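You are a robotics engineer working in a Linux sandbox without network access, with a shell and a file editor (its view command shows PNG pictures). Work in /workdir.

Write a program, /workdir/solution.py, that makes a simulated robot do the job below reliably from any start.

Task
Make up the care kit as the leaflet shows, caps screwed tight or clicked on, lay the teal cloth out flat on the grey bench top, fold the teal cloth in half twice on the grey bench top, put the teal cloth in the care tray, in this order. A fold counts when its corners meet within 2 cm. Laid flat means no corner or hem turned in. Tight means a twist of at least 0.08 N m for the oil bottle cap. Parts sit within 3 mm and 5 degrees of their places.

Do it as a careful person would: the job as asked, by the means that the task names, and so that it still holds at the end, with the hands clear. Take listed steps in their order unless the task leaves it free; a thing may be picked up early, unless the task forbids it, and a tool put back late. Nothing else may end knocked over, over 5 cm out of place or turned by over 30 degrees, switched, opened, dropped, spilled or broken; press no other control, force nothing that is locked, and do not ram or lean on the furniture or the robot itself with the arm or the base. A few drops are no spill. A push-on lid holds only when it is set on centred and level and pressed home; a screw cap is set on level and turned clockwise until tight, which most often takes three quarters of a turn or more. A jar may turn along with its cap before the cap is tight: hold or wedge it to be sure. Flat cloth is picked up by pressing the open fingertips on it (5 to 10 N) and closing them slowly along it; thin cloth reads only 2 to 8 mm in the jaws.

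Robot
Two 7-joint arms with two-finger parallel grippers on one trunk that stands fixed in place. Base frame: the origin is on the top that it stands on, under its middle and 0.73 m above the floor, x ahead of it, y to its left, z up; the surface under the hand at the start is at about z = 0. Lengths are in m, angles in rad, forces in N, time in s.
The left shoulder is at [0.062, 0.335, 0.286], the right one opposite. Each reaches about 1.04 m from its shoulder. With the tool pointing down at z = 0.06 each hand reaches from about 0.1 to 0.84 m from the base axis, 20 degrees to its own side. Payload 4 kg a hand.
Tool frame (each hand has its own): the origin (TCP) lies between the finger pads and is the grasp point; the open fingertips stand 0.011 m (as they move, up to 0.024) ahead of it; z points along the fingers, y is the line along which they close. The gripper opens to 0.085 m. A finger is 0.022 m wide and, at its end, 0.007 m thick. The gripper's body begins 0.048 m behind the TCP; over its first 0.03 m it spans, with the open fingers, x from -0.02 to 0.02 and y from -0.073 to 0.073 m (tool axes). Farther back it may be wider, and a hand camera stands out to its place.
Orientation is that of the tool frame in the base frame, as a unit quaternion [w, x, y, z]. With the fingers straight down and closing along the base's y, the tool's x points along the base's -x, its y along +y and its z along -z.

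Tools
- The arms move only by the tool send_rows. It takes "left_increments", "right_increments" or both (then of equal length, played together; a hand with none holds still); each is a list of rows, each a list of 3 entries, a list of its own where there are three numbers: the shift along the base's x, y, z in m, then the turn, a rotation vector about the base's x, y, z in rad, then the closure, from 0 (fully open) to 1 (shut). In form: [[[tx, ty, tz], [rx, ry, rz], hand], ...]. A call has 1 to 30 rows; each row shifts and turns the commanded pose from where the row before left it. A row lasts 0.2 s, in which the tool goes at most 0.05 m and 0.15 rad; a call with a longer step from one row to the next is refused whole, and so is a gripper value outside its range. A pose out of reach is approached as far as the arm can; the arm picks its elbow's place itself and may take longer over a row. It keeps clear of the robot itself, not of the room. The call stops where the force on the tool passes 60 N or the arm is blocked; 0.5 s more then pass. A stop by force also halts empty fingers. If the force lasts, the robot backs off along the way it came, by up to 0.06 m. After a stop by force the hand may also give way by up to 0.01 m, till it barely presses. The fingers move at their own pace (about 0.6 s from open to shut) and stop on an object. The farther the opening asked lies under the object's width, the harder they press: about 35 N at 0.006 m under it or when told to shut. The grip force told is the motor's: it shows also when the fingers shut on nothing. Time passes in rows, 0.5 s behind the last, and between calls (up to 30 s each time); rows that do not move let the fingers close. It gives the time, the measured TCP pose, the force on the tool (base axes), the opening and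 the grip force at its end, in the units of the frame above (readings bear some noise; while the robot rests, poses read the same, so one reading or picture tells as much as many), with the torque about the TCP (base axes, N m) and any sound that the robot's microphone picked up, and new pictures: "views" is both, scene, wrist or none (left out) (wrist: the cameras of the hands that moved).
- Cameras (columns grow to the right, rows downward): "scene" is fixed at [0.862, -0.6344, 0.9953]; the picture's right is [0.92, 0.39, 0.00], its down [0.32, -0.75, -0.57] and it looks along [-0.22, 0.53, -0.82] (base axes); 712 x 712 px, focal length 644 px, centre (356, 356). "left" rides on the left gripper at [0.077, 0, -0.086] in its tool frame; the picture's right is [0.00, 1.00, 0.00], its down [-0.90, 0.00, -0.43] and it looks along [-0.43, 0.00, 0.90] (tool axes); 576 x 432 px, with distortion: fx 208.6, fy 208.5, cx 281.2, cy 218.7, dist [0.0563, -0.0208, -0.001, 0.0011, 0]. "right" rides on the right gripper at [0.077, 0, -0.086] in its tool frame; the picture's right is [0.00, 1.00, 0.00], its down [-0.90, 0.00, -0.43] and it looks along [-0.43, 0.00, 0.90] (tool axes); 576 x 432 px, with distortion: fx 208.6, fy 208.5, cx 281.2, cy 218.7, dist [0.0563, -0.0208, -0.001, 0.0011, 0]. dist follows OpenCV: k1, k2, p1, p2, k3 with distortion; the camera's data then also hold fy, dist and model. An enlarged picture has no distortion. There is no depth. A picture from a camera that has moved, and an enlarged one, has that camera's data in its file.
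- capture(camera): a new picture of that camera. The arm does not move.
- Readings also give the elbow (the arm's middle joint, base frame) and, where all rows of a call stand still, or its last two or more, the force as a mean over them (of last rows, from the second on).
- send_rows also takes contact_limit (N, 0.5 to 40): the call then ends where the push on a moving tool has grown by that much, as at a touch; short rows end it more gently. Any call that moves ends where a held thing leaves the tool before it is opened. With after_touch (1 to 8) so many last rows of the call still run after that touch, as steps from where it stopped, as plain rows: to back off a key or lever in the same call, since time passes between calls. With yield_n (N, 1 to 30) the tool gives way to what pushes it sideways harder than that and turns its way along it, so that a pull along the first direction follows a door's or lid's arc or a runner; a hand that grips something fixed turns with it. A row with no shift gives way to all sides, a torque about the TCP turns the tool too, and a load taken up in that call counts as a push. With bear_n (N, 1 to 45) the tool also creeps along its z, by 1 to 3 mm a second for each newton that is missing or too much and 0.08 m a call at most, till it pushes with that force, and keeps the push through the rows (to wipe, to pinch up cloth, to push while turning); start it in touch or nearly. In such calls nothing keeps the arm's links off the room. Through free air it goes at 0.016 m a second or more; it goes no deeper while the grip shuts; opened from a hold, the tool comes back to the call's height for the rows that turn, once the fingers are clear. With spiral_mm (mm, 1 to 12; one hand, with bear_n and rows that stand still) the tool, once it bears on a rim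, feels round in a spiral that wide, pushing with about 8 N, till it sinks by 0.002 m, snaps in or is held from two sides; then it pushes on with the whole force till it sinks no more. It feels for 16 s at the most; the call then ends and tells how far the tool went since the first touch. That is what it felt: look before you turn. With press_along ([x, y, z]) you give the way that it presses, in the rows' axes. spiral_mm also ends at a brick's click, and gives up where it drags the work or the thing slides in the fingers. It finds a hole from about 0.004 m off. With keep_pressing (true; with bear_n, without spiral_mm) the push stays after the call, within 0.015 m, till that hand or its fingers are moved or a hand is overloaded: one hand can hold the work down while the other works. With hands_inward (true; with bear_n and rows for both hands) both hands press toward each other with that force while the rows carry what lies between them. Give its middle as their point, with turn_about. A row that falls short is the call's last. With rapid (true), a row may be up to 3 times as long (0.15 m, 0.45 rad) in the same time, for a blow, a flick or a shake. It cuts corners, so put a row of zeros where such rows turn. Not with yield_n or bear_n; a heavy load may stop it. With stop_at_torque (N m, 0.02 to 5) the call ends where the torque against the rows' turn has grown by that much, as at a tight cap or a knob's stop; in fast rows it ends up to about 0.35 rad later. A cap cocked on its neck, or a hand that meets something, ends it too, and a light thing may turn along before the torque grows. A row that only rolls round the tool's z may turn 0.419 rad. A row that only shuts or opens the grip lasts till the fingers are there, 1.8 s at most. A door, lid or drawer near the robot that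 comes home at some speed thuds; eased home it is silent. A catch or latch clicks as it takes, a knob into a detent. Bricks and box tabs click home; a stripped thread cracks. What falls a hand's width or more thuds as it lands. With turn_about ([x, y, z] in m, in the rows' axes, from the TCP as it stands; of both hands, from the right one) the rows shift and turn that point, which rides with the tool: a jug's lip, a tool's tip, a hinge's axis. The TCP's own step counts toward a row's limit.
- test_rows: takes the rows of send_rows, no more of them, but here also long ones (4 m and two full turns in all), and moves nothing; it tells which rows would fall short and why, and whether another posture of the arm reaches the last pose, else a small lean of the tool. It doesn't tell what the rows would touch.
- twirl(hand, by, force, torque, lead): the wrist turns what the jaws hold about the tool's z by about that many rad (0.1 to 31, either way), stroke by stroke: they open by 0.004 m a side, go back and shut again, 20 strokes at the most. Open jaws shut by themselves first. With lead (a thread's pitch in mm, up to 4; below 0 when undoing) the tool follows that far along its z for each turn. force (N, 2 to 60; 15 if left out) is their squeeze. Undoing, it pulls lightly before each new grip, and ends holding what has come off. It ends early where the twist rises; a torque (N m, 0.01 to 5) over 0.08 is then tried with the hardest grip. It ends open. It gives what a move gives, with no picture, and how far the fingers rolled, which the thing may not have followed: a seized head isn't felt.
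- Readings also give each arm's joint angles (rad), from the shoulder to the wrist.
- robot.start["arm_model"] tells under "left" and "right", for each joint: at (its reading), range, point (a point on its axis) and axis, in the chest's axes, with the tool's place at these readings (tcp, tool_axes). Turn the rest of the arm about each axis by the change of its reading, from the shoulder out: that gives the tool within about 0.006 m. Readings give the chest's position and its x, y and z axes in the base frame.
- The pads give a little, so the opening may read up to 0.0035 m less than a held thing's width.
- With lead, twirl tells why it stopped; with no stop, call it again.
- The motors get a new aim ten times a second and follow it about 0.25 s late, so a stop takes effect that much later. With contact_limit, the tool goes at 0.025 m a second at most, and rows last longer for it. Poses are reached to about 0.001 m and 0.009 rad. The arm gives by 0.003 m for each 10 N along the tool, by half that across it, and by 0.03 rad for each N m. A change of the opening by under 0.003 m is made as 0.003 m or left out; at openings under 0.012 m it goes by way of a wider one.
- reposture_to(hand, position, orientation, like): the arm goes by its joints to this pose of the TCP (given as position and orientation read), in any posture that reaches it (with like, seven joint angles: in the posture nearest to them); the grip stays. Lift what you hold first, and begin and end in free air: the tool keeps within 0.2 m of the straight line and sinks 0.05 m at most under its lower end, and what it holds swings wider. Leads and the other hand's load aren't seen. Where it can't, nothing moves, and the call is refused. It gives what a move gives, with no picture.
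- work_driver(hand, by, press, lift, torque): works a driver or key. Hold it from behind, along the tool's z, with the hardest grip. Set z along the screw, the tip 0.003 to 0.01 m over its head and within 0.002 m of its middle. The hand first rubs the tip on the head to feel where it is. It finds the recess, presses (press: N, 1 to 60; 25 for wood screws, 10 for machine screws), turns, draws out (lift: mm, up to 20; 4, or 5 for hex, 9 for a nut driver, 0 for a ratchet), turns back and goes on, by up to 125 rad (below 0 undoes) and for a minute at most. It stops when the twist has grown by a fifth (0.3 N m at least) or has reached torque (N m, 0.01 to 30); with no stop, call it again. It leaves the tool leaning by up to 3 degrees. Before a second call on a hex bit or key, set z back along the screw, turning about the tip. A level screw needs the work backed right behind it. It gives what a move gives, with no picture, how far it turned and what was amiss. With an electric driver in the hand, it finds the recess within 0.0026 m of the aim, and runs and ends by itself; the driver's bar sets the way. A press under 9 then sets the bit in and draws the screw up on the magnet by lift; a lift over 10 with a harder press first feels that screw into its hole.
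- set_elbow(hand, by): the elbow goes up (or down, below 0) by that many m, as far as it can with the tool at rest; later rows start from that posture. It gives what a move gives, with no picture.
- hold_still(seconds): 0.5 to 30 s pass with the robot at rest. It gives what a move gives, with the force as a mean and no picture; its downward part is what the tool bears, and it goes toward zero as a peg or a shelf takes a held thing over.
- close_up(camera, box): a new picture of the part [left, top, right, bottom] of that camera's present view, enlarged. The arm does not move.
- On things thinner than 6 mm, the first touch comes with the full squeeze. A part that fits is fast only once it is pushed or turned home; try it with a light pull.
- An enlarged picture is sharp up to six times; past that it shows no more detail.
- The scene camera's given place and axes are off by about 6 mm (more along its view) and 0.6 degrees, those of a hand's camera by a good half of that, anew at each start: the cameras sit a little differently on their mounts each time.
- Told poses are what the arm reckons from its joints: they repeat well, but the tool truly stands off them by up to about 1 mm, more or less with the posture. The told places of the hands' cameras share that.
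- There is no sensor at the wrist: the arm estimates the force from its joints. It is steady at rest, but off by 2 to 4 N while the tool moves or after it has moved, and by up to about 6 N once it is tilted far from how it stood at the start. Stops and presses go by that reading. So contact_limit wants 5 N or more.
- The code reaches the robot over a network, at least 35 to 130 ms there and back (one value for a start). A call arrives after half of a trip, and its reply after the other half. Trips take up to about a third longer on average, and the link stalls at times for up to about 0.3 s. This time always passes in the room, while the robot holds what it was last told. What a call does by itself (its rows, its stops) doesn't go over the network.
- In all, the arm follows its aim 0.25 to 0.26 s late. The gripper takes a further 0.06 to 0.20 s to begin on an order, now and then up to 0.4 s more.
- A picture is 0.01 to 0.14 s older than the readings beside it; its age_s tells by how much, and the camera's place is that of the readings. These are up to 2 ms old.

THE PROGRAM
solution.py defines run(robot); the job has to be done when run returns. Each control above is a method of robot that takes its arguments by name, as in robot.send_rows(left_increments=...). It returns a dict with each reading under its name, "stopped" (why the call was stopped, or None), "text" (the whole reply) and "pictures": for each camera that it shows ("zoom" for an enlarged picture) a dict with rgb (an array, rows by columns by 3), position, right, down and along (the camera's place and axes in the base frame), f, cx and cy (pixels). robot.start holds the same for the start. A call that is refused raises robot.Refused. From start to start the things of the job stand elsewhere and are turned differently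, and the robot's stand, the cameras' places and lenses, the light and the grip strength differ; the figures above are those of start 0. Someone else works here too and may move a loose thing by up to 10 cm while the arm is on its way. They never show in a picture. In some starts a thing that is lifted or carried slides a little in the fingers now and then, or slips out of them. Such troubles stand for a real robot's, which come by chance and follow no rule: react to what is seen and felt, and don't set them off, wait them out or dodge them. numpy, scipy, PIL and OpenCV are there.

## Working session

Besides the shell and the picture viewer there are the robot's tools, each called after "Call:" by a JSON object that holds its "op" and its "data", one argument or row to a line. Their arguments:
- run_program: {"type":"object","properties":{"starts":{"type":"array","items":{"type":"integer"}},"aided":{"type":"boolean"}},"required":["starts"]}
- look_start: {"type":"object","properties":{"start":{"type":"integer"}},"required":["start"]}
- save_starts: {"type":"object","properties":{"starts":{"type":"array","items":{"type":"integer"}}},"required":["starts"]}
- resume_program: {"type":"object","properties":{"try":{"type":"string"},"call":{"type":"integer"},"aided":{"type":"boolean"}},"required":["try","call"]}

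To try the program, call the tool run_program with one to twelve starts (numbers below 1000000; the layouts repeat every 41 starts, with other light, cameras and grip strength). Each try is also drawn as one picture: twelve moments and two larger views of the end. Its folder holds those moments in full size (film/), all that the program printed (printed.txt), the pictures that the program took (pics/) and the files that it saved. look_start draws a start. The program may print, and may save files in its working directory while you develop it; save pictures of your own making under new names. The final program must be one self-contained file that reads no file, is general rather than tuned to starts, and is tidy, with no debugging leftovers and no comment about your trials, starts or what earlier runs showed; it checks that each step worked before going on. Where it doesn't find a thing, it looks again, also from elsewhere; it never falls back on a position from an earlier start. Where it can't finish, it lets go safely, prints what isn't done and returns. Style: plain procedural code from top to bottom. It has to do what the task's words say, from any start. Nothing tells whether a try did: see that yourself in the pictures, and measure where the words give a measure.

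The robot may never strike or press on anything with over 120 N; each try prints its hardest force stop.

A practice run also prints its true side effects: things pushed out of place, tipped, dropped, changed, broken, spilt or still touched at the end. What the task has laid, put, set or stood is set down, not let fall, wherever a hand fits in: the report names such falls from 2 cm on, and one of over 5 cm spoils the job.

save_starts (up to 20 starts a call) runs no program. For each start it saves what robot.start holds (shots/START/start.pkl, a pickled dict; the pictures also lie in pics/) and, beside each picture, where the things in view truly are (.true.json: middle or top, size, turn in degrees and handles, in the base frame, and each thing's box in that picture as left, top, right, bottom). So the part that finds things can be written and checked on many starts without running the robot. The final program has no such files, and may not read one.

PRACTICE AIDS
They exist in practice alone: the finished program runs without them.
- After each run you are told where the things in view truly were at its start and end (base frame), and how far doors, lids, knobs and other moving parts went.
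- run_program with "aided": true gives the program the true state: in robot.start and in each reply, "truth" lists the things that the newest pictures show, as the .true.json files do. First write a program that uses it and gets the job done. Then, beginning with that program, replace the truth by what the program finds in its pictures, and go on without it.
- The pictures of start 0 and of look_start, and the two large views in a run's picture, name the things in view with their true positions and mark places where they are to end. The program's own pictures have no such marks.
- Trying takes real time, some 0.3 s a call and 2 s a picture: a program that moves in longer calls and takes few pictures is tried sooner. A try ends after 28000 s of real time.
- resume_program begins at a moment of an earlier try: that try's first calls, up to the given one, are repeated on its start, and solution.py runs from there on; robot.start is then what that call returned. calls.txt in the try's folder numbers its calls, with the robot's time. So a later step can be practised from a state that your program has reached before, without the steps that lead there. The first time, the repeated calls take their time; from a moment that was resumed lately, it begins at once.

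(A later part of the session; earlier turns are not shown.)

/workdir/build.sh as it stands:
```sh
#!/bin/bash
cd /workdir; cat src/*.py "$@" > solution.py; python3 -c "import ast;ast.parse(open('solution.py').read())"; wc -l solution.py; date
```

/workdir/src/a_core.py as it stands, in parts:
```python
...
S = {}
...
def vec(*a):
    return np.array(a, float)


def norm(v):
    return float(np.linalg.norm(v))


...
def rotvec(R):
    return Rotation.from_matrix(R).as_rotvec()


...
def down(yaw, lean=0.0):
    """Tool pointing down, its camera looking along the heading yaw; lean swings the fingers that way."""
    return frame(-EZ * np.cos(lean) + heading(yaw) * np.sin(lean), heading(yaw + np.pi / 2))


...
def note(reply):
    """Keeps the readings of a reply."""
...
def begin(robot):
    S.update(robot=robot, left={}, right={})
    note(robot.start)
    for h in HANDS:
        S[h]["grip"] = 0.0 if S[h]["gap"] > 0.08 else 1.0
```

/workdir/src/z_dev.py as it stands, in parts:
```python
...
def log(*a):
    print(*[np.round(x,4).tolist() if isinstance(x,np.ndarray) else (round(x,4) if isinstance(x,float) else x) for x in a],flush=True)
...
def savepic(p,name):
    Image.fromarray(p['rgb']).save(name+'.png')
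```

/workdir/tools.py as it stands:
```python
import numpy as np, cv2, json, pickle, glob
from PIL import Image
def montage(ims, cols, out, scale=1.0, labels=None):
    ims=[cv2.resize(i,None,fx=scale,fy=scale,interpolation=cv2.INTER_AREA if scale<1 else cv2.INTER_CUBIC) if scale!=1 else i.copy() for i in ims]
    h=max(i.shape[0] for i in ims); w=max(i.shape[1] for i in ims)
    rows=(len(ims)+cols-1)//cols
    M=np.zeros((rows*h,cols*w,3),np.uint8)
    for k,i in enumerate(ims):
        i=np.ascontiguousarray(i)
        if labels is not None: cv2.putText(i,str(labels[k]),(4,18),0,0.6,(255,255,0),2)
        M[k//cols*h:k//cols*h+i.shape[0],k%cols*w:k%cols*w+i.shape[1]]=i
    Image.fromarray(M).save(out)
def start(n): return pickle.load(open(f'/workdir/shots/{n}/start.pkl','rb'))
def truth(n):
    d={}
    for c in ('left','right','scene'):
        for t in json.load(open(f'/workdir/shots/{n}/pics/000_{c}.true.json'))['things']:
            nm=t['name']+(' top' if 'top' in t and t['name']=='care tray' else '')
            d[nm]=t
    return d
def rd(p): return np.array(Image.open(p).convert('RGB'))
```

Call:
{"op": "run_program", "data": {
  "starts": [0],
  "aided": true
}}

```text
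start 0: the program ran to its end; ended at 21 s after 17 calls; force stops 0; side effects: care cloth is still touched; picture: runs/004_start0/film.png
truly, at the start (base frame, m): care tray middle [0.551, 0.288, 0.015], turned 82.0 degrees; beeswax tin middle [0.685, 0.477, 0.028], turned -174.0 degrees; wood soap bottle middle [0.551, 0.453, 0.054], turned 161.0 degrees; worktop oil bottle middle [0.49, 0.464, 0.061], turned 92.0 degrees; oil bottle cap middle [0.442, 0.526, 0.015], turned -42.0 degrees; soap bottle cap middle [0.55, 0.516, 0.018], turned 160.0 degrees; beeswax tin lid middle [0.62, 0.582, 0.012], turned 62.0 degrees; teal cloth middle [0.516, -0.014, 0.019], its own corners [[0.54, -0.124, 0.001], [0.534, -0.014, 0.001], [0.412, 0.083, 0.011], [0.575, -0.045, 0.001]], 24% lying open; grey bench top top [0.34, 0.113, 0.0], turned 90.0 degrees; care tray top [0.586, 0.284, 0.006], turned 82.0 degrees; worktop care leaflet middle [0.26, 0.112, 0.133], turned 90.0 degrees; care goods board middle [0.573, 0.503, 0.004], turned 92.0 degrees; beige shorts middle [0.217, 0.555, 0.037], its own corners (two of the hem, then the upper outer ends) [[0.226, 0.606, 0.005], [0.107, 0.599, 0.005], [0.094, 0.49, 0.009], [0.244, 0.465, 0.007]], the middle of its top edge [0.139, 0.536, 0.005], 19% lying open; laser bracket middle [0.76, 0.723, 0.311], slid to -0.0 (shut 0.0, open 0.16); clothes tub middle [0.205, 0.561, 0.03], turned -180.0 degrees
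truly, at the end (base frame, m): care tray middle [0.551, 0.288, 0.015], turned 82.0 degrees; beeswax tin middle [0.685, 0.477, 0.028], turned -174.0 degrees; wood soap bottle middle [0.551, 0.453, 0.054], turned 161.0 degrees; worktop oil bottle middle [0.49, 0.464, 0.061], turned 92.0 degrees; soap bottle cap middle [0.55, 0.516, 0.018], turned 160.0 degrees; beeswax tin lid middle [0.62, 0.582, 0.012], turned 62.0 degrees; teal cloth middle [0.535, -0.121, 0.346], its own corners [[0.551, -0.166, 0.469], [0.554, -0.189, 0.31], [0.499, -0.155, 0.163], [0.566, -0.163, 0.286]], 11% lying open; grey bench top top [0.34, 0.113, 0.0], turned 90.0 degrees; care tray top [0.586, 0.284, 0.006], turned 82.0 degrees; worktop care leaflet middle [0.26, 0.112, 0.133], turned 90.0 degrees; care goods board middle [0.573, 0.503, 0.004], turned 92.0 degrees
truly, parts that move: laser bracket slides from 0 (shut) to 160 (open) mm: -0 at the start, -0 to -0 on the way, -0 at the end
ht hand): the force on the tool changed by as much as was asked; the commanded pose now lies on the row's line, as far along as the tool got
cap c 1.4112 {'name': 'teal cloth', 'centre': [0.514, -0.014, 0.014], 'corners': [[0.412, 0.083, 0.01], [0.52, -0.138, 0.01], [0.577, -0.044, 0.001], [0.548, 0.082, 0.019]], 'top_z': 0.05, 'own_corners': [[0.541, -0.125, 0.001], [0.532, -0.013, 0.001], [0.412, 0.083, 0.01], [0.577, -0.044, 0.001]], 'lies_open': 0.25}
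mv right n 1 err [-0.001, 0.0008, 0.003] gap 0.0014 F [-3.0, 0.3, 4.9] stop None clock 9.2 real 5.8154
cap d 2.1985 {'name': 'teal cloth', 'centre': [0.523, -0.011, 0.013], 'corners': [[0.411, 0.084, 0.006], [0.54, -0.139, 0.007], [0.562, -0.124, 0.001], [0.5, 0.103, 0.015]], 'top_z': 0.047, 'own_corners': [[0.562, -0.124, 0.001], [0.537, -0.007, 0.001], [0.411, 0.084, 0.006], [0.59, -0.032, 0.001]], 'lies_open': 0.25}
mv right n 16 err [-0.0002, -0.0007, -0.0197] gap 0.0014 F [-0.7, 0.9, -0.8] stop None clock 14.0 real 27.145
cap e 2.346 {'name': 'teal cloth', 'centre': [0.534, -0.121, 0.346], 'corners': [[0.493, -0.157, 0.164], [0.553, -0.191, 0.311], [0.574, -0.071, 0.256], [0.541, -0.055, 0.239]], 'top_z': 0.48, 'own_corners': [[0.551, -0.166, 0.469], [0.553, -0.191, 0.311], [0.493, -0.157, 0.164], [0.563, -0.163, 0.286]], 'lies_open': 0.11}
cap f 2.8516 {'name': 'teal cloth', 'centre': [0.536, -0.12, 0.346], 'corners': [[0.509, -0.165, 0.187], [0.552, -0.188, 0.31], [0.576, -0.068, 0.257], [0.52, -0.065, 0.227]], 'top_z': 0.48, 'own_corners': [[0.551, -0.166, 0.469], [0.552, -0.188, 0.31], [0.503, -0.152, 0.163], [0.565, -0.161, 0.286]], 'lies_open': 0.11}
mv left n 12 err [0.0001, 0.0003, -0.0004] gap 0.0853 F [0.5, 0.4, -1.1] stop None clock 17.4 real 11.2998
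mv left n 12 err [0.0005, 0.0005, 0.0005] gap 0.0853 F [2.3, -0.5, 0.3] stop None clock 20.4 real 10.6831
cap g 2.4015 {'name': 'teal cloth', 'centre': [0.535, -0.121, 0.346], 'corners': [[0.506, -0.168, 0.188], [0.554, -0.189, 0.31], [0.574, -0.069, 0.256], [0.519, -0.067, 0.226]], 'top_z': 0.48, 'own_corners': [[0.551, -0.166, 0.469], [0.554, -0.189, 0.31], [0.499, -0.155, 0.163], [0.565, -0.162, 0.286]], 'lies_open': 0.11}
cap h 2.1416 {'name': 'teal cloth', 'centre': [0.535, -0.121, 0.346], 'corners': [[0.506, -0.168, 0.188], [0.554, -0.189, 0.31], [0.574, -0.07, 0.256], [0.519, -0.067, 0.226]], 'top_z': 0.48, 'own_corners': [[0.551, -0.166, 0.469], [0.554, -0.189, 0.31], [0.499, -0.155, 0.163], [0.566, -0.163, 0.286]], 'lies_open': 0.11}
```

```bash
cd /workdir; cut -c1-260 runs/004_start0/printed.txt | head -70; python3 -c "
from tools import *
d='runs/004_start0/'
montage([rd(d+n+'.png') for n in ['a','a2','b','c','d','f','g']]+[rd(d+n+'.png')[:432,:576] for n in 'eh'],3,'tmp/m.png',1)"
```

```text
['stopped', 'text', 'clock', 'left_position', 'left_orientation', 'left_contact_force', 'left_moment', 'left_finger_gap', 'left_grip_force', 'left_joint angles', 'left_elbow', 'right_position', 'right_orientation', 'right_contact_force', 'right_moment', 'right
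mv right n 5 err [0.0006, -0.0001, 0.0003] gap 0.0853 F [-2.1, 0.3, -0.8] stop None clock 1.6 real 1.8265
clock: 1.6
left_position: [0.4754, 0.432, 0.3128]
left_orientation: [0.001, 0.0, 1.0, 0.0]
left_contact_force: [-0.1, 0.5, -0.1]
left_moment: [-0.04, -0.01, 0.0]
left_finger_gap: 0.0853
left_grip_force: 0.1
left_joint angles: [0.414, 0.374, 0.953, 1.52, -0.307, 1.405, -2.585]
left_elbow: [0.2081, 0.274, 0.676]
right_position: [0.5006, -0.0101, 0.2003]
right_orientation: [-0.001, -0.001, 1.0, -0.001]
right_contact_force: [-2.1, 0.3, -0.8]
right_moment: [-0.17, -0.22, -0.01]
right_finger_gap: 0.0853
right_grip_force: 0.0
right_joint angles: [0.609, 0.642, -0.028, 1.295, 0.017, 1.206, 2.505]
right_elbow: [0.2701, -0.1902, 0.6232]
right joints allow a turn about the tool's z of: [6.283, -1.222]
chest position: [0.0001, -0.0001, 0.2857]
chest axes: [[1.0, 0.0, 0.0], [0.0, 1.0, 0.0], [0.0, 0.0, 1.0]]
['stopped', 'text', 'clock', 'left_position', 'left_orientation', 'left_contact_force', 'left_moment', 'left_finger_gap', 'left_grip_force', 'left_joint angles', 'left_elbow', 'right_position', 'right_orientation', 'right_contact_force', 'right_moment', 'right
cap a 1.3103 {'name': 'teal cloth', 'centre': [0.516, -0.014, 0.019], 'corners': [[0.412, 0.083, 0.011], [0.532, -0.131, 0.01], [0.54, -0.124, 0.001], [0.549, 0.08, 0.024]], 'top_z': 0.058, 'own_corners': [[0.54, -0.124, 0.001], [0.534, -0.014, 0.001], [0.412,
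cap a2 1.0756 {'name': 'teal cloth', 'centre': [0.516, -0.014, 0.019], 'corners': [[0.412, 0.083, 0.011], [0.532, -0.131, 0.01], [0.54, -0.124, 0.001], [0.549, 0.08, 0.024]], 'top_z': 0.058, 'own_corners': [[0.54, -0.124, 0.001], [0.534, -0.014, 0.001], [0.412
mv right n 12 err [0.0004, -0.0001, -0.0008] gap 0.0511 F [-1.5, 1.8, 0.5] stop None clock 5.0 real 3.7836
cap b 1.2876 {'name': 'teal cloth', 'centre': [0.516, -0.014, 0.019], 'corners': [[0.412, 0.083, 0.011], [0.532, -0.131, 0.01], [0.54, -0.124, 0.001], [0.549, 0.08, 0.024]], 'top_z': 0.058, 'own_corners': [[0.54, -0.124, 0.001], [0.534, -0.014, 0.001], [0.412,
mv right n 3 err [-0.0005, 0.0002, -0.0004] gap 0.0511 F [-1.9, 0.3, 0.0] stop None clock 6.3 real 3.8017
mv right n 2 err [0.0002, 0.0007, 0.024] gap 0.0511 F [-1.7, -0.4, 1.9] stop stopped in row 2 (right hand): the force on the tool changed by as much as was asked; the commanded pose now lies on the row's line, as far along as the tool got clock 7.9 real 8.119
clock: 7.9
left_position: [0.4754, 0.432, 0.3127]
left_orientation: [0.001, 0.0, 1.0, 0.0]
left_contact_force: [-0.3, 0.3, 0.2]
left_moment: [-0.01, -0.04, 0.0]
left_finger_gap: 0.0853
left_grip_force: 0.0
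left_joint angles: [0.414, 0.374, 0.953, 1.518, -0.307, 1.405, -2.585]
left_elbow: [0.2089, 0.274, 0.6762]
right_position: [0.5402, -0.1083, 0.024]
right_orientation: [0.001, 0.708, 0.706, 0.001]
right_contact_force: [-1.7, -0.4, 1.9]
right_moment: [0.12, -0.26, -0.03]
right_finger_gap: 0.0511
right_grip_force: 0.0
right_joint angles: [0.623, 0.86, 0.326, 1.559, -0.354, 0.778, 1.417]
right_elbow: [0.324, -0.1479, 0.558]
right joints allow a turn about the tool's z of: [5.061, -2.618]
chest position: [0.0001, -0.0001, 0.2857]
chest axes: [[1.0, 0.0, 0.0], [0.0, 1.0, 0.0], [0.0, 0.0, 1.0]]
stopped in row 2 (right hand): the force on the tool changed by as much as was asked; the commanded pose now lies on the row's line, as far along as the tool got
cap c 1.4112 {'name': 'teal cloth', 'centre': [0.514, -0.014, 0.014], 'corners': [[0.412, 0.083, 0.01], [0.52, -0.138, 0.01], [0.577, -0.044, 0.001], [0.548, 0.082, 0.019]], 'top_z': 0.05, 'own_corners': [[0.541, -0.125, 0.001], [0.532, -0.013, 0.001], [0.412,
mv right n 1 err [-0.001, 0.0008, 0.003] gap 0.0014 F [-3.0, 0.3, 4.9] stop None clock 9.2 real 5.8154
cap d 2.1985 {'name': 'teal cloth', 'centre': [0.523, -0.011, 0.013], 'corners': [[0.411, 0.084, 0.006], [0.54, -0.139, 0.007], [0.562, -0.124, 0.001], [0.5, 0.103, 0.015]], 'top_z': 0.047, 'own_corners': [[0.562, -0.124, 0.001], [0.537, -0.007, 0.001], [0.411
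mv right n 16 err [-0.0002, -0.0007, -0.0197] gap 0.0014 F [-0.7, 0.9, -0.8] stop None clock 14.0 real 27.145
cap e 2.346 {'name': 'teal cloth', 'centre': [0.534, -0.121, 0.346], 'corners': [[0.493, -0.157, 0.164], [0.553, -0.191, 0.311], [0.574, -0.071, 0.256], [0.541, -0.055, 0.239]], 'top_z': 0.48, 'own_corners': [[0.551, -0.166, 0.469], [0.553, -0.191, 0.311], [0.
cap f 2.8516 {'name': 'teal cloth', 'centre': [0.536, -0.12, 0.346], 'corners': [[0.509, -0.165, 0.187], [0.552, -0.188, 0.31], [0.576, -0.068, 0.257], [0.52, -0.065, 0.227]], 'top_z': 0.48, 'own_corners': [[0.551, -0.166, 0.469], [0.552, -0.188, 0.31], [0.503
mv left n 12 err [0.0001, 0.0003, -0.0004] gap 0.0853 F [0.5, 0.4, -1.1] stop None clock 17.4 real 11.2998
mv left n 12 err [0.0005, 0.0005, 0.0005] gap 0.0853 F [2.3, -0.5, 0.3] stop None clock 20.4 real 10.6831
cap g 2.4015 {'name': 'teal cloth', 'centre': [0.535, -0.121, 0.346], 'corners': [[0.506, -0.168, 0.188], [0.554, -0.189, 0.31], [0.574, -0.069, 0.256], [0.519, -0.067, 0.226]], 'top_z': 0.48, 'own_corners': [[0.551, -0.166, 0.469], [0.554, -0.189, 0.31], [0.4
cap h 2.1416 {'name': 'teal cloth', 'centre': [0.535, -0.121, 0.346], 'corners': [[0.506, -0.168, 0.188], [0.554, -0.189, 0.31], [0.574, -0.07, 0.256], [0.519, -0.067, 0.226]], 'top_z': 0.48, 'own_corners': [[0.551, -0.166, 0.469], [0.554, -0.189, 0.31], [0.49
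```

View /workdir/tmp/m.png

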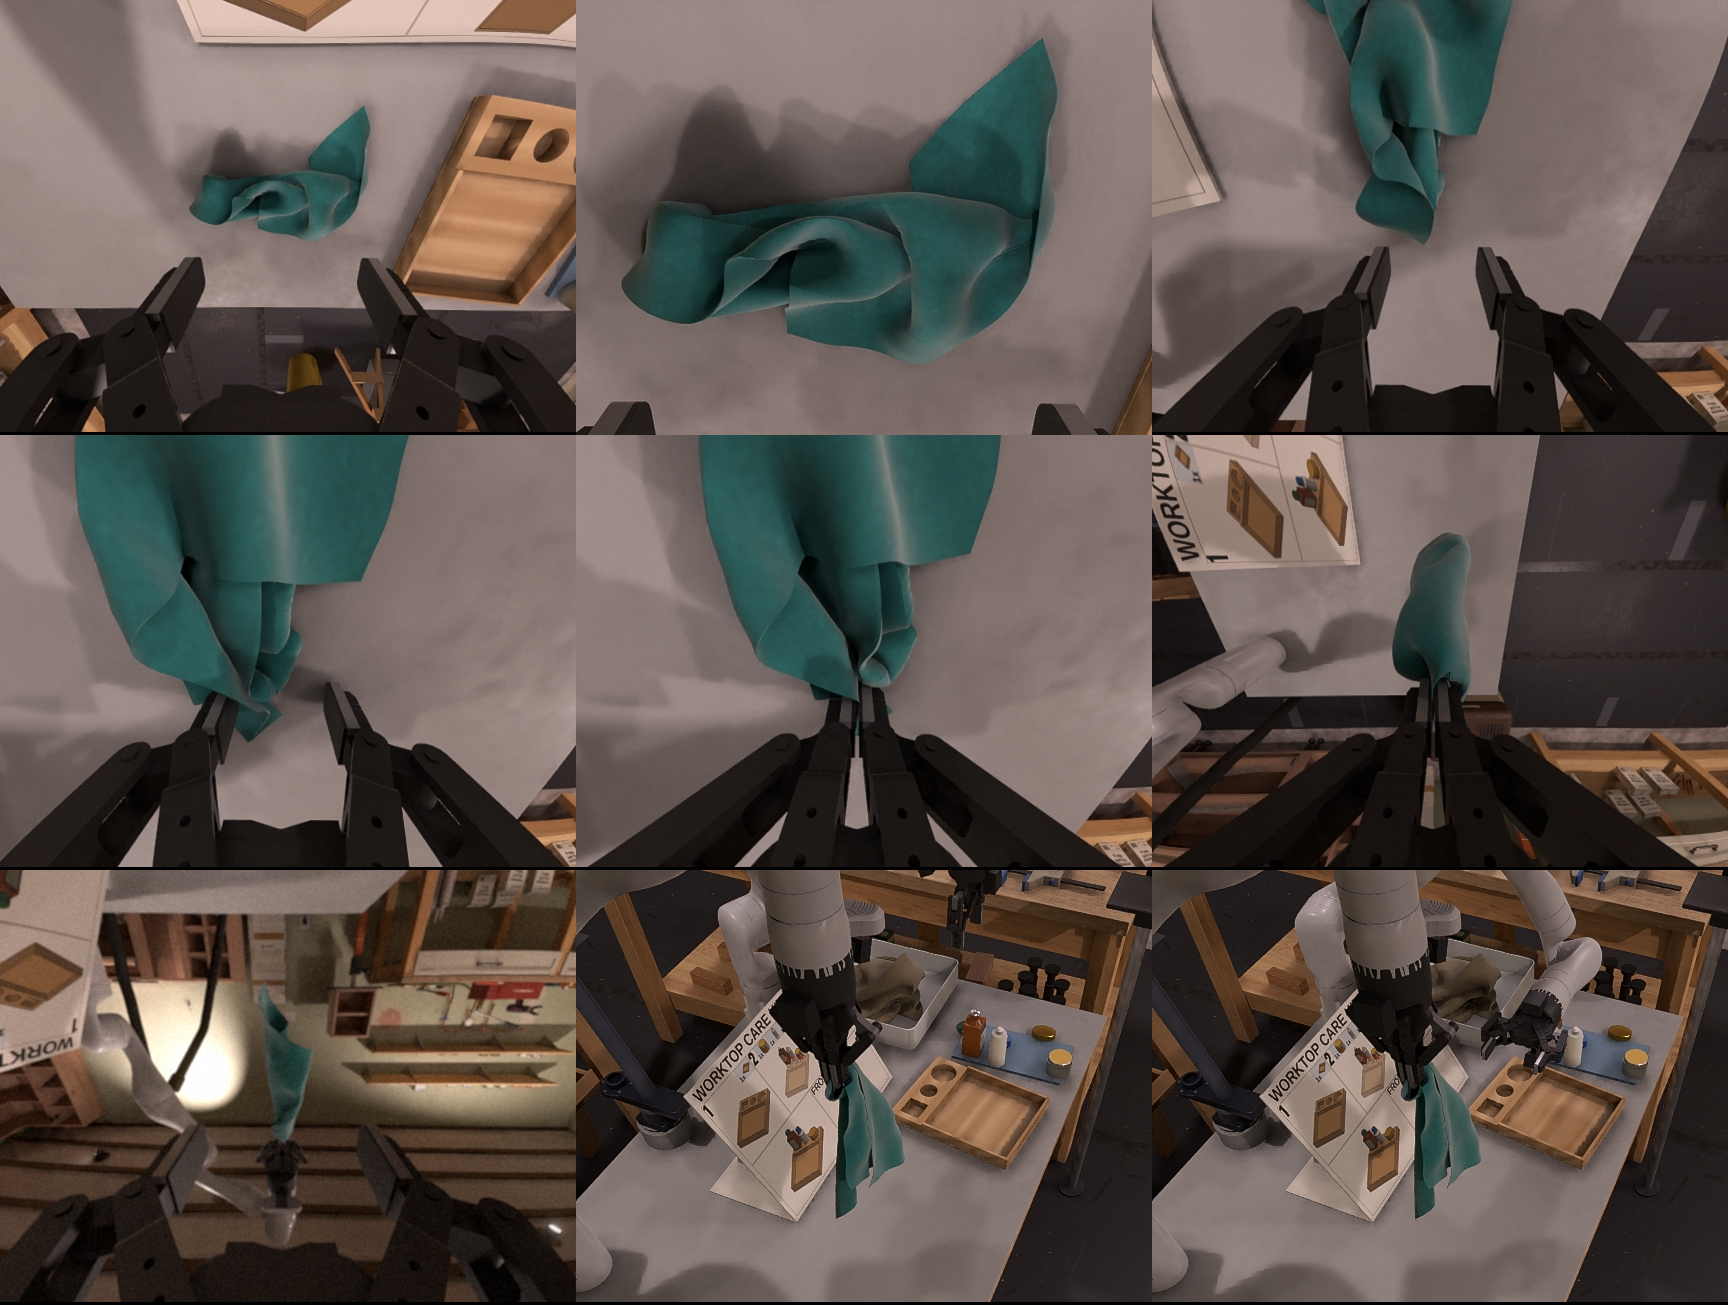

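```bash
cd /workdir; python3 -c "
from tools import *
for n in range(30):
    s=start(n); t=truth(n)
    p=s['pictures']
    print(n,s['left_joint angles'],s['right_joint angles'],p['left']['f'],p['right']['f'],int(p['scene']['f']),s['left_orientation'] if abs(s['left_orientation'][2])<0.999 else '', t.get('laser bracket',{}).get('centre'))
"
cat > exp/mv.py <<'EOF'
def mv(h,p=None,R=None,grip=None,step=0.045,**kw):
    st=S[h]
    p=st['p'] if p is None else vec(*p); R=st['R'] if R is None else R
    if grip is not None: st['grip']=grip
    d=p-st['p']; w=rotvec(R@st['R'].T)
    n=max(1,int(np.ceil(max(norm(d)/step,norm(w)/0.145))))
    rows=[[list(d/n),list(w/n),st['grip']]]*n
    t=time.time()
    for i in range(0,n,30):
        r=note(S['robot'].send_rows(**{h+'_increments':rows[i:i+30]},**kw))
    log('mv',h,'n',n,'err',S[h]['p']-p,'gap',S[h]['gap'],'F',S[h]['force'],'q',S[h]['q'],'stop',r['stopped'],'clock',r['clock'],'real',round(time.time()-t,1), r['text'].split('chest axes')[1].split('\n',1)[1:])
    return r
REC=[]
def cap(cam,name,box=None):
    t=time.time()
    r=S['robot'].capture(camera=cam) if box is None else S['robot'].close_up(camera=cam,box=[int(b) for b in box])
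    p=r['pictures'][cam if box is None else 'zoom']
    REC.append(dict(name=name,cam=cam,pic=p,truth=r.get('truth'),hand={k:S[cam][k] for k in ('p','R','gap')} if cam!='scene' else None))
    pickle.dump(REC,open('rec.pkl','wb'))
    savepic(p,name)
    return r
EOF
cat > exp/e2.py <<'EOF'
def run(robot):
    begin(robot)
    t0=time.time()
    mv('left',[0.60,0.45,0.28],down(0))
    cap('left','a'); cap('left','a2',[170,10,490,250])
    mv('left',[0.54,0.46,0.20],down(-np.pi/2))
    cap('left','b'); cap('left','b2',[120,10,440,250])
    mv('left',[0.52,0.24,0.20],down(-np.pi/2))
    cap('left','c'); cap('left','c2',[120,10,440,250])
    mv('left',[0.46,0.33,0.20],down(-np.pi))
    cap('left','d'); cap('left','d2',[130,10,450,250])
    mv('left',[0.48,0.52,0.20],down(-np.pi))
    cap('left','e'); cap('left','e2',[120,10,440,250])
    log('wall',t0,time.time())
EOF
./build.sh exp/mv.py exp/e2.py
```

```text
0 [0.414, 0.375, 0.953, 1.518, -0.307, 1.405, -2.585] [0.787, 0.4, -0.028, 1.518, 0.012, 1.223, 2.327] 208.6 208.6 643  [0.76, 0.723, 0.311]
1 [-0.094, 0.164, 0.506, 1.553, -0.082, 1.442, -2.545] [0.848, 0.353, 0.07, 1.4, -0.024, 1.388, 2.363] 208.6 208.6 581  None
2 [0.054, 0.379, 0.667, 1.555, -0.241, 1.29, -2.498] [0.661, 0.305, -0.11, 1.546, 0.035, 1.292, 2.365] 208.6 208.6 978  [0.76, 0.723, 0.311]
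3 [1.89, -0.677, 1.293, 1.782, 0.648, 1.574, 2.475] [0.801, 0.36, -0.01, 1.372, 0.003, 1.41, 2.332] 208.6 208.6 520  None
4 [0.415, 0.262, 0.962, 1.534, -0.215, 1.456, -2.587] [0.852, 0.419, 0.007, 1.382, -0.003, 1.34, 2.297] 208.6 208.6 978  [0.76, 0.723, 0.311]
5 [2.012, -0.653, 1.428, 1.784, 0.649, 1.487, 2.456] [0.654, 0.302, -0.129, 1.485, 0.038, 1.356, 2.356] 208.6 208.6 899  None
6 [0.082, 0.377, 0.663, 1.607, -0.243, 1.241, -2.515] [0.71, 0.342, -0.08, 1.536, 0.028, 1.267, 2.347] 208.6 208.6 857  [0.76, 0.723, 0.311]
7 [-0.119, 0.461, 0.639, 1.36, -0.272, 1.408, -2.393] [0.864, 0.447, 0.019, 1.463, -0.009, 1.23, 2.3] 208.6 208.6 869  [0.76, 0.723, 0.311]
8 [0.309, 0.389, 0.944, 1.73, -0.337, 1.196, -2.417] [0.77, 0.377, -0.033, 1.522, 0.012, 1.244, 2.337] 208.6 208.6 894  [0.76, 0.723, 0.311]
9 [0.005, 0.166, 0.492, 1.62, -0.08, 1.375, -2.646] [0.756, 0.36, -0.04, 1.511, 0.016, 1.271, 2.344] 208.6 208.6 904  [0.76, 0.723, 0.311]
10 [0.257, 0.499, 1.025, 1.346, -0.421, 1.525, -2.412] [0.824, 0.442, -0.031, 1.473, 0.016, 1.225, 2.286] 208.6 208.6 848  [0.76, 0.773, 0.311]
11 [-0.08, 0.276, 0.59, 1.482, -0.154, 1.429, -2.466] [0.838, 0.426, -0.012, 1.419, 0.005, 1.297, 2.292] 208.6 208.6 978  [0.76, 0.723, 0.311]
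12 [0.524, 0.374, 1.173, 1.71, -0.354, 1.302, -2.419] [0.723, 0.314, -0.063, 1.407, 0.019, 1.422, 2.356] 208.6 208.6 854  [0.76, 0.723, 0.311]
13 [0.117, 0.44, 0.618, 1.386, -0.253, 1.396, -2.642] [0.723, 0.339, -0.066, 1.515, 0.023, 1.286, 2.351] 208.6 208.6 842  [0.76, 0.723, 0.311]
14 [0.326, 0.241, 0.88, 1.677, -0.194, 1.312, -2.553] [0.864, 0.452, 0.023, 1.478, -0.01, 1.213, 2.302] 208.6 208.6 944  [0.76, 0.723, 0.311]
15 [0.075, 0.302, 0.639, 1.634, -0.187, 1.267, -2.543] [0.679, 0.312, -0.105, 1.489, 0.031, 1.342, 2.354] 208.6 208.6 913  [0.76, 0.723, 0.311]
16 [0.03, 0.463, 0.667, 1.478, -0.293, 1.3, -2.477] [0.841, 0.445, 0.002, 1.492, -0.002, 1.204, 2.302] 208.6 208.6 928  [0.76, 0.723, 0.311]
17 [-0.005, 0.4, 0.66, 1.504, -0.248, 1.323, -2.456] [0.859, 0.405, 0.016, 1.257, -0.005, 1.478, 2.297] 208.6 208.6 867  [0.76, 0.723, 0.311]
18 [-0.881, 0.454, 0.393, 1.492, -0.18, 1.23, -1.843] [0.382, 0.497, -0.358, 1.452, 0.178, 1.223, 2.381] 208.6 208.6 565  None
19 [0.339, 0.291, 0.895, 1.752, -0.243, 1.211, -2.519] [0.778, 0.398, -0.03, 1.555, 0.012, 1.187, 2.332] 208.6 208.6 852  [0.76, 0.723, 0.311]
20 [0.065, 0.468, 0.656, 1.517, -0.291, 1.257, -2.51] [0.853, 0.405, 0.028, 1.398, -0.01, 1.339, 2.316] 208.6 208.6 546  [0.76, 0.723, 0.311]
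21 [0.518, 0.419, 1.143, 1.737, -0.4, 1.246, -2.421] [0.702, 0.321, -0.082, 1.496, 0.026, 1.326, 2.356] 208.6 208.6 664  [0.76, 0.723, 0.311]
22 [0.201, 0.094, 0.543, 1.721, -0.051, 1.339, -2.791] [0.822, 0.408, -0.007, 1.457, 0.002, 1.276, 2.314] 208.6 208.6 883  None
23 [0.04, 0.325, 0.646, 1.433, -0.195, 1.449, -2.539] [0.815, 0.386, 0.0, 1.435, 0.0, 1.321, 2.327] 208.6 208.6 909  [0.76, 0.723, 0.311]
24 [0.3, 0.276, 0.866, 1.77, -0.223, 1.201, -2.513] [0.744, 0.286, -0.007, 1.391, 0.002, 1.466, 2.395] 208.6 208.6 938  [0.76, 0.723, 0.311]
25 [-0.339, 0.447, 0.396, 1.435, -0.175, 1.293, -2.395] [0.911, 0.452, 0.037, 1.166, -0.017, 1.522, 2.264] 208.6 208.6 978  [0.76, 0.773, 0.311]
26 [0.346, 0.265, 0.939, 1.749, -0.225, 1.243, -2.492] [0.641, 0.311, -0.143, 1.529, 0.045, 1.306, 2.353] 208.6 208.6 774  [0.76, 0.723, 0.311]
27 [0.185, 0.105, 0.559, 1.707, -0.058, 1.344, -2.759] [0.826, 0.408, 0.0, 1.468, 0.0, 1.264, 2.318] 208.6 208.6 936  None
28 [0.543, 0.255, 1.117, 1.765, -0.239, 1.272, -2.508] [0.747, 0.382, -0.07, 1.522, 0.026, 1.237, 2.321] 208.6 208.6 978  None
29 [1.894, -0.639, 1.286, 1.705, 0.611, 1.628, 2.508] [0.815, 0.34, 0.03, 1.356, -0.01, 1.443, 2.356] 208.6 208.6 830  None
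121 solution.py
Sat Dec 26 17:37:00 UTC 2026
```

Call:
{"op": "run_program", "data": {
  "starts": [1,4,8,16],
  "aided": true
}}

```text
start 1: the program ran to its end; ended at 14 s after 15 calls; force stops 0; side effects: none; picture: runs/005_start1/film.png
truly, at the start (base frame, m): care tray middle [0.51, 0.302, 0.015], turned 3.0 degrees; beeswax tin middle [0.644, 0.518, 0.028], turned 90.0 degrees; wood soap bottle middle [0.543, 0.498, 0.054], turned 166.0 degrees; worktop oil bottle middle [0.402, 0.519, 0.05], turned -90.0 degrees; oil bottle cap middle [0.49, 0.476, 0.014], turned 15.0 degrees; soap bottle cap middle [0.587, 0.57, 0.018], turned -74.0 degrees; beeswax tin lid middle [0.566, 0.67, 0.007], turned 134.0 degrees; teal cloth middle [0.559, 0.095, 0.02], its own corners [[0.616, 0.002, 0.002], [0.604, 0.099, 0.007], [0.438, 0.151, 0.004], [0.611, 0.097, 0.008]], 17% lying open; grey bench top top [0.34, 0.162, 0.0], turned 90.0 degrees; care tray top [0.511, 0.267, 0.006], turned 3.0 degrees; worktop care leaflet middle [0.26, 0.162, 0.133], turned 90.0 degrees; beige shorts middle [0.217, 0.605, 0.037], its own corners (two of the hem, then the upper outer ends) [[0.226, 0.656, 0.005], [0.107, 0.649, 0.005], [0.094, 0.54, 0.009], [0.243, 0.515, 0.007]], the middle of its top edge [0.139, 0.586, 0.005], 19% lying open; care goods board middle [0.56, 0.55, 0.004], turned 90.0 degrees; clothes tub middle [0.204, 0.611, 0.03], turned 180.0 degrees
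truly, at the end (base frame, m): care tray middle [0.51, 0.302, 0.015], turned 3.0 degrees; beeswax tin middle [0.644, 0.518, 0.028], turned 90.0 degrees; wood soap bottle middle [0.543, 0.498, 0.054], turned 166.0 degrees; worktop oil bottle middle [0.402, 0.519, 0.05], turned -90.0 degrees; oil bottle cap middle [0.49, 0.476, 0.014], turned 15.0 degrees; soap bottle cap middle [0.587, 0.57, 0.018], turned -74.0 degrees; beeswax tin lid middle [0.566, 0.67, 0.007], turned 134.0 degrees; teal cloth middle [0.559, 0.095, 0.02], its own corners [[0.616, 0.002, 0.002], [0.604, 0.099, 0.007], [0.438, 0.151, 0.004], [0.611, 0.097, 0.008]], 17% lying open; grey bench top top [0.34, 0.162, 0.0], turned 90.0 degrees; care tray top [0.511, 0.267, 0.006], turned 3.0 degrees; care goods board middle [0.56, 0.55, 0.004], turned 90.0 degrees; worktop care leaflet middle [0.26, 0.162, 0.133], turned 90.0 degrees; beige shorts middle [0.217, 0.605, 0.037], its own corners (two of the hem, then the upper outer ends) [[0.226, 0.656, 0.005], [0.107, 0.649, 0.005], [0.094, 0.54, 0.009], [0.243, 0.515, 0.007]], the middle of its top edge [0.139, 0.586, 0.005], 19% lying open; clothes tub middle [0.204, 0.611, 0.03], turned 180.0 degrees; laser bracket middle [0.76, 0.773, 0.311], slid to -0.0 (shut 0.0, open 0.16)
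truly, parts that move: laser bracket slides from 0 (shut) to 160 (open) mm: -0 at the start, -0 to -0 on the way, -0 at the end; laser pole crank turns from 0 (shut) to 2880 (open) degrees: -0 at the start, -0 to -0 on the way, -0 at the end
mv left n 6 err [-0.0005, 0.0007, 0.0016] gap 0.0853 F [1.1, -0.9, -0.8] q [-0.003, 0.628, 0.438, 1.096, -0.251, 1.47, -2.747] stop None clock 2.5 real 2.9 []
mv left n 11 err [0.0009, -0.001, -0.001] gap 0.0853 F [3.2, -1.0, 0.3] q [-0.234, 0.539, 0.054, 1.487, -0.037, 1.121, -1.279] stop None clock 6.3 real 4.6 []
mv left n 5 err [-0.0001, -0.0002, 0.0001] gap 0.0853 F [1.3, 0.3, -1.0] q [0.216, 0.473, 0.033, 1.597, -0.012, 1.07, -1.749] stop None clock 8.3 real 2.4 []
mv left n 11 err [0.0003, 0.0005, 0.0001] gap 0.0853 F [1.6, -1.2, 0.7] q [-0.255, 0.358, -0.335, 1.813, 0.141, 0.993, -0.136] stop None clock 11.4 real 2.6 []
mv left n 5 err [0.0005, -0.0009, -0.0003] gap 0.0853 F [1.8, -0.3, 0.4] q [-0.614, 0.482, -0.279, 1.611, 0.141, 1.072, 0.29] stop None clock 14.1 real 3.1 []
wall 1798306659.9552 1798306687.75

start 4: the program ran to its end; ended at 14 s after 15 calls; force stops 0; side effects: none; picture: runs/005_start4/film.png
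truly, at the start (base frame, m): care tray middle [0.547, 0.289, 0.015], turned 79.0 degrees; beeswax tin middle [0.676, 0.497, 0.028], turned 47.0 degrees; wood soap bottle middle [0.524, 0.48, 0.054], turned 148.0 degrees; worktop oil bottle middle [0.399, 0.486, 0.055], turned 165.0 degrees; oil bottle cap middle [0.444, 0.542, 0.017], turned 168.0 degrees; soap bottle cap middle [0.565, 0.589, 0.01], turned -107.0 degrees; beeswax tin lid middle [0.635, 0.621, 0.007], turned -82.0 degrees; teal cloth middle [0.454, 0.006, 0.018], its own corners [[0.498, -0.106, 0.006], [0.486, -0.003, 0.001], [0.355, 0.081, 0.009], [0.433, -0.05, 0.038]], 25% lying open; grey bench top top [0.34, 0.112, 0.0], turned 90.0 degrees; care tray top [0.581, 0.283, 0.006], turned 79.0 degrees; worktop care leaflet middle [0.26, 0.112, 0.133], turned 90.0 degrees; care goods board middle [0.556, 0.498, 0.004], turned 90.0 degrees; beige shorts middle [0.217, 0.555, 0.037], its own corners (two of the hem, then the upper outer ends) [[0.226, 0.606, 0.005], [0.106, 0.599, 0.005], [0.093, 0.49, 0.009], [0.243, 0.465, 0.007]], the middle of its top edge [0.139, 0.537, 0.005], 19% lying open; clothes tub middle [0.205, 0.56, 0.03], turned 180.0 degrees; laser bracket middle [0.76, 0.723, 0.311], slid to -0.0 (shut 0.0, open 0.16)
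truly, at the end (base frame, m): care tray middle [0.547, 0.289, 0.015], turned 79.0 degrees; beeswax tin middle [0.676, 0.497, 0.028], turned 47.0 degrees; wood soap bottle middle [0.524, 0.48, 0.054], turned 148.0 degrees; worktop oil bottle middle [0.399, 0.486, 0.055], turned 165.0 degrees; oil bottle cap middle [0.444, 0.542, 0.017], turned 168.0 degrees; soap bottle cap middle [0.565, 0.589, 0.01], turned -107.0 degrees; beeswax tin lid middle [0.635, 0.621, 0.007], turned -82.0 degrees; teal cloth middle [0.454, 0.006, 0.018], its own corners [[0.498, -0.106, 0.006], [0.486, -0.003, 0.001], [0.355, 0.081, 0.009], [0.433, -0.05, 0.038]], 25% lying open; grey bench top top [0.34, 0.112, 0.0], turned 90.0 degrees; care tray top [0.581, 0.283, 0.006], turned 79.0 degrees; care goods board middle [0.556, 0.498, 0.004], turned 90.0 degrees; worktop care leaflet middle [0.26, 0.112, 0.133], turned 90.0 degrees; beige shorts middle [0.217, 0.555, 0.037], its own corners (two of the hem, then the upper outer ends) [[0.226, 0.606, 0.005], [0.106, 0.599, 0.005], [0.093, 0.49, 0.009], [0.243, 0.465, 0.007]], the middle of its top edge [0.139, 0.537, 0.005], 19% lying open; clothes tub middle [0.205, 0.56, 0.03], turned 180.0 degrees; tape measure middle [0.55, 0.536, -0.148], turned 90.0 degrees; laser bracket middle [0.76, 0.723, 0.311], slid to -0.0 (shut 0.0, open 0.16)
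truly, parts that move: laser bracket slides from 0 (shut) to 160 (open) mm: -0 at the start, -0 to -0 on the way, -0 at the end; laser pole crank turns from 0 (shut) to 2880 (open) degrees: -0 at the start, -0 to -0 on the way, -0 at the end
mv left n 4 err [-0.0002, 0.0001, 0.0006] gap 0.0853 F [-1.1, 1.6, 0.0] q [0.178, 0.691, 0.84, 1.115, -0.496, 1.525, -2.585] stop None clock 2.1 real 3.3 []
mv left n 11 err [0.0004, 0.0, 0.0005] gap 0.0853 F [1.5, 1.2, 1.2] q [0.017, 0.56, 0.457, 1.496, -0.257, 1.15, -1.087] stop None clock 6.1 real 3.7 []
mv left n 5 err [0.0002, -0.0006, -0.0003] gap 0.0853 F [1.4, -0.5, 0.9] q [0.475, 0.496, 0.426, 1.6, -0.22, 1.098, -1.567] stop None clock 8.2 real 2.6 []
mv left n 11 err [-0.0002, 0.0002, 0.0] gap 0.0853 F [0.1, -1.3, 0.5] q [0.059, 0.332, 0.086, 1.827, -0.037, 0.984, 0.051] stop None clock 11.4 real 3.7 []
mv left n 5 err [-0.0009, 0.0006, -0.0006] gap 0.0853 F [1.2, 0.6, -1.6] q [-0.328, 0.461, 0.152, 1.625, -0.08, 1.066, 0.503] stop None clock 13.5 real 1.9 []
wall 1798306659.0284 1798306687.8369

start 8: the program ran to its end; ended at 13 s after 15 calls; force stops 0; side effects: none; picture: runs/005_start8/film.png
truly, at the start (base frame, m): care tray middle [0.539, 0.219, 0.015], turned 31.0 degrees; beeswax tin middle [0.681, 0.454, 0.028], turned -71.0 degrees; wood soap bottle middle [0.605, 0.364, 0.018], turned 179.0 degrees; worktop oil bottle middle [0.476, 0.464, 0.061], turned 90.0 degrees; oil bottle cap middle [0.464, 0.522, 0.017], turned 176.0 degrees; soap bottle cap middle [0.562, 0.613, 0.01], turned -135.0 degrees; beeswax tin lid middle [0.637, 0.571, 0.013], turned -73.0 degrees; teal cloth middle [0.568, 0.038, 0.03], its own corners [[0.606, -0.071, 0.001], [0.582, 0.052, 0.001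], [0.492, 0.162, 0.007], [0.615, 0.039, 0.02]], 19% lying open; grey bench top top [0.34, 0.113, 0.0], turned 90.0 degrees; care tray top [0.557, 0.189, 0.006], turned 31.0 degrees; worktop care leaflet middle [0.26, 0.112, 0.133], turned 90.0 degrees; care goods board middle [0.56, 0.5, 0.004], turned 90.0 degrees; beige shorts middle [0.217, 0.555, 0.037], its own corners (two of the hem, then the upper outer ends) [[0.226, 0.606, 0.005], [0.107, 0.599, 0.005], [0.094, 0.49, 0.009], [0.244, 0.465, 0.007]], the middle of its top edge [0.139, 0.536, 0.005], 19% lying open; clothes tub middle [0.205, 0.561, 0.03], turned -180.0 degrees; laser bracket middle [0.76, 0.723, 0.311], slid to -0.0 (shut 0.0, open 0.16)
truly, at the end (base frame, m): care tray middle [0.539, 0.219, 0.015], turned 31.0 degrees; beeswax tin middle [0.681, 0.454, 0.028], turned -71.0 degrees; wood soap bottle middle [0.605, 0.364, 0.018], turned 179.0 degrees; worktop oil bottle middle [0.476, 0.464, 0.061], turned 90.0 degrees; oil bottle cap middle [0.464, 0.522, 0.017], turned 176.0 degrees; soap bottle cap middle [0.562, 0.613, 0.01], turned -135.0 degrees; beeswax tin lid middle [0.637, 0.571, 0.013], turned -73.0 degrees; teal cloth middle [0.568, 0.038, 0.03], its own corners [[0.606, -0.071, 0.001], [0.582, 0.052, 0.001], [0.492, 0.162, 0.007], [0.615, 0.039, 0.02]], 19% lying open; grey bench top top [0.34, 0.113, 0.0], turned 90.0 degrees; care tray top [0.557, 0.189, 0.006], turned 31.0 degrees; care goods board middle [0.56, 0.5, 0.004], turned 90.0 degrees; worktop care leaflet middle [0.26, 0.112, 0.133], turned 90.0 degrees; beige shorts middle [0.217, 0.555, 0.037], its own corners (two of the hem, then the upper outer ends) [[0.226, 0.606, 0.005], [0.107, 0.599, 0.005], [0.094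, 0.49, 0.009], [0.244, 0.465, 0.007]], the middle of its top edge [0.139, 0.536, 0.005], 19% lying open; clothes tub middle [0.205, 0.561, 0.03], turned -180.0 degrees; laser bracket middle [0.76, 0.723, 0.311], slid to -0.0 (shut 0.0, open 0.16); blue quick clamp release tab middle [0.507, 0.941, 0.163], slid to -0.0 (shut 0.0, open 0.004)
truly, parts that move: laser bracket slides from 0 (shut) to 160 (open) mm: -0 at the start, -0 to -0 on the way, -0 at the end; laser pole crank turns from 0 (shut) to 2880 (open) degrees: -0 at the start, -0 to -0 on the way, -0 at the end; blue quick clamp release tab slides from 0 (shut) to 4 (open) mm: -0 at the start, -0 to -0 on the way, -0 at the end
mv left n 4 err [0.0001, -0.0004, 0.0] gap 0.0851 F [-1.8, 0.0, 1.5] q [0.182, 0.7, 0.848, 1.108, -0.501, 1.534, -2.588] stop None clock 1.4 real 1.6 []
mv left n 11 err [-0.0007, -0.0001, 0.0002] gap 0.0851 F [-1.5, 0.4, 1.8] q [0.017, 0.56, 0.463, 1.497, -0.265, 1.154, -1.079] stop None clock 4.7 real 3.6 []
mv left n 5 err [-0.0007, -0.001, -0.0001] gap 0.0851 F [-1.6, 0.8, 0.1] q [0.485, 0.489, 0.435, 1.613, -0.22, 1.086, -1.56] stop None clock 6.8 real 2.7 []
mv left n 11 err [0.0008, 0.0007, -0.0001] gap 0.0851 F [-1.6, -0.1, 0.4] q [0.068, 0.333, 0.096, 1.826, -0.038, 0.983, 0.045] stop None clock 10.1 real 3.0 []
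mv left n 5 err [-0.001, 0.0017, -0.0003] gap 0.0851 F [-2.6, -0.1, 0.3] q [-0.321, 0.461, 0.161, 1.623, -0.08, 1.066, 0.501] stop None clock 12.2 real 2.0 []
wall 1798306657.4405 1798306683.5833

start 16: the program ran to its end; ended at 13 s after 15 calls; force stops 0; side effects: none; picture: runs/005_start16/film.png
truly, at the start (base frame, m): care tray middle [0.536, 0.301, 0.015], turned 95.0 degrees; beeswax tin middle [0.698, 0.477, 0.025], turned -30.0 degrees; wood soap bottle middle [0.68, 0.633, 0.018], turned 180.0 degrees; worktop oil bottle middle [0.496, 0.532, 0.061], turned 19.0 degrees; oil bottle cap middle [0.439, 0.52, 0.017], turned -98.0 degrees; soap bottle cap middle [0.609, 0.523, 0.018], turned 36.0 degrees; beeswax tin lid middle [0.587, 0.62, 0.007], turned 120.0 degrees; teal cloth middle [0.468, 0.029, 0.017], its own corners [[0.515, -0.08, 0.003], [0.513, 0.022, 0.001], [0.36, 0.101, 0.001], [0.486, 0.016, 0.039]], 20% lying open; grey bench top top [0.34, 0.112, 0.0], turned 90.0 degrees; care tray top [0.571, 0.304, 0.006], turned 95.0 degrees; worktop care leaflet middle [0.26, 0.112, 0.133], turned 90.0 degrees; care goods board middle [0.56, 0.5, 0.004], turned 90.0 degrees; laser bracket middle [0.76, 0.723, 0.311], slid to -0.0 (shut 0.0, open 0.16); beige shorts middle [0.217, 0.555, 0.037], its own corners (two of the hem, then the upper outer ends) [[0.227, 0.606, 0.005], [0.107, 0.599, 0.005], [0.095, 0.49, 0.009], [0.244, 0.465, 0.007]], the middle of its top edge [0.14, 0.536, 0.005], 19% lying open; clothes tub middle [0.205, 0.561, 0.03], turned 180.0 degrees; laser pole crank middle [0.823, 0.78, 0.2], turned to -0.0 degrees (shut 0.0, open 2880.0)
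truly, at the end (base frame, m): care tray middle [0.536, 0.301, 0.015], turned 95.0 degrees; beeswax tin middle [0.698, 0.477, 0.025], turned -30.0 degrees; wood soap bottle middle [0.68, 0.633, 0.018], turned 180.0 degrees; worktop oil bottle middle [0.496, 0.532, 0.061], turned 19.0 degrees; oil bottle cap middle [0.439, 0.52, 0.017], turned -98.0 degrees; soap bottle cap middle [0.609, 0.523, 0.018], turned 36.0 degrees; beeswax tin lid middle [0.587, 0.62, 0.007], turned 120.0 degrees; teal cloth middle [0.468, 0.029, 0.017], its own corners [[0.515, -0.08, 0.003], [0.513, 0.022, 0.001], [0.36, 0.101, 0.001], [0.486, 0.016, 0.039]], 20% lying open; grey bench top top [0.34, 0.112, 0.0], turned 90.0 degrees; care tray top [0.571, 0.304, 0.006], turned 95.0 degrees; care goods board middle [0.56, 0.5, 0.004], turned 90.0 degrees; worktop care leaflet middle [0.26, 0.112, 0.133], turned 90.0 degrees; beige shorts middle [0.217, 0.555, 0.037], its own corners (two of the hem, then the upper outer ends) [[0.227, 0.606, 0.005], [0.107, 0.599, 0.005], [0.095, 0.49, 0.009], [0.244, 0.465, 0.007]], the middle of its top edge [0.14, 0.536, 0.005], 19% lying open; clothes tub middle [0.205, 0.561, 0.03], turned 180.0 degrees; laser bracket middle [0.76, 0.723, 0.311], slid to -0.0 (shut 0.0, open 0.16); blue quick clamp release tab middle [0.507, 0.941, 0.163], slid to -0.0 (shut 0.0, open 0.004)
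truly, parts that move: laser bracket slides from 0 (shut) to 160 (open) mm: -0 at the start, -0 to -0 on the way, -0 at the end; laser pole crank turns from 0 (shut) to 2880 (open) degrees: -0 at the start, -0 to -0 on the way, -0 at the end; blue quick clamp release tab slides from 0 (shut) to 4 (open) mm: -0 at the start, -0 to -0 on the way, -0 at the end
mv left n 3 err [-0.0006, -0.0005, 0.0] gap 0.0853 F [-1.1, -0.2, -1.3] q [0.089, 0.653, 0.632, 1.105, -0.367, 1.491, -2.672] stop None clock 1.2 real 1.4 []
mv left n 11 err [0.0004, 0.0007, 0.0] gap 0.0853 F [-0.3, -0.2, 1.3] q [-0.106, 0.543, 0.262, 1.491, -0.152, 1.131, -1.173] stop None clock 4.3 real 3.5 []
mv left n 5 err [0.0, 0.0013, 0.0004] gap 0.0853 F [-0.3, 0.2, -0.4] q [0.346, 0.473, 0.234, 1.606, -0.119, 1.072, -1.653] stop None clock 7.0 real 3.0 []
mv left n 11 err [-0.0005, 0.0004, 0.0005] gap 0.0853 F [-1.4, 0.2, -1.0] q [-0.077, 0.337, -0.094, 1.82, 0.037, 0.988, -0.028] stop None clock 10.2 real 3.9 []
mv left n 5 err [0.0006, -0.0016, -0.0004] gap 0.0853 F [-1.0, 1.5, -0.8] q [-0.456, 0.463, -0.047, 1.618, 0.026, 1.063, 0.401] stop None clock 12.9 real 2.4 []
wall 1798306656.0001 1798306683.4585
```

```bash
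cd /workdir; grep wall runs/*/printed.txt; cat runs/*start1/printed.txt
```

```text
runs/005_start1/printed.txt:wall 1798306659.9552 1798306687.75
runs/005_start16/printed.txt:wall 1798306656.0001 1798306683.4585
runs/005_start4/printed.txt:wall 1798306659.0284 1798306687.8369
runs/005_start8/printed.txt:wall 1798306657.4405 1798306683.5833
mv left n 6 err [-0.0005, 0.0007, 0.0016] gap 0.0853 F [1.1, -0.9, -0.8] q [-0.003, 0.628, 0.438, 1.096, -0.251, 1.47, -2.747] stop None clock 2.5 real 2.9 []
mv left n 11 err [0.0009, -0.001, -0.001] gap 0.0853 F [3.2, -1.0, 0.3] q [-0.234, 0.539, 0.054, 1.487, -0.037, 1.121, -1.279] stop None clock 6.3 real 4.6 []
mv left n 5 err [-0.0001, -0.0002, 0.0001] gap 0.0853 F [1.3, 0.3, -1.0] q [0.216, 0.473, 0.033, 1.597, -0.012, 1.07, -1.749] stop None clock 8.3 real 2.4 []
mv left n 11 err [0.0003, 0.0005, 0.0001] gap 0.0853 F [1.6, -1.2, 0.7] q [-0.255, 0.358, -0.335, 1.813, 0.141, 0.993, -0.136] stop None clock 11.4 real 2.6 []
mv left n 5 err [0.0005, -0.0009, -0.0003] gap 0.0853 F [1.8, -0.3, 0.4] q [-0.614, 0.482, -0.279, 1.611, 0.141, 1.072, 0.29] stop None clock 14.1 real 3.1 []
wall 1798306659.9552 1798306687.75
```

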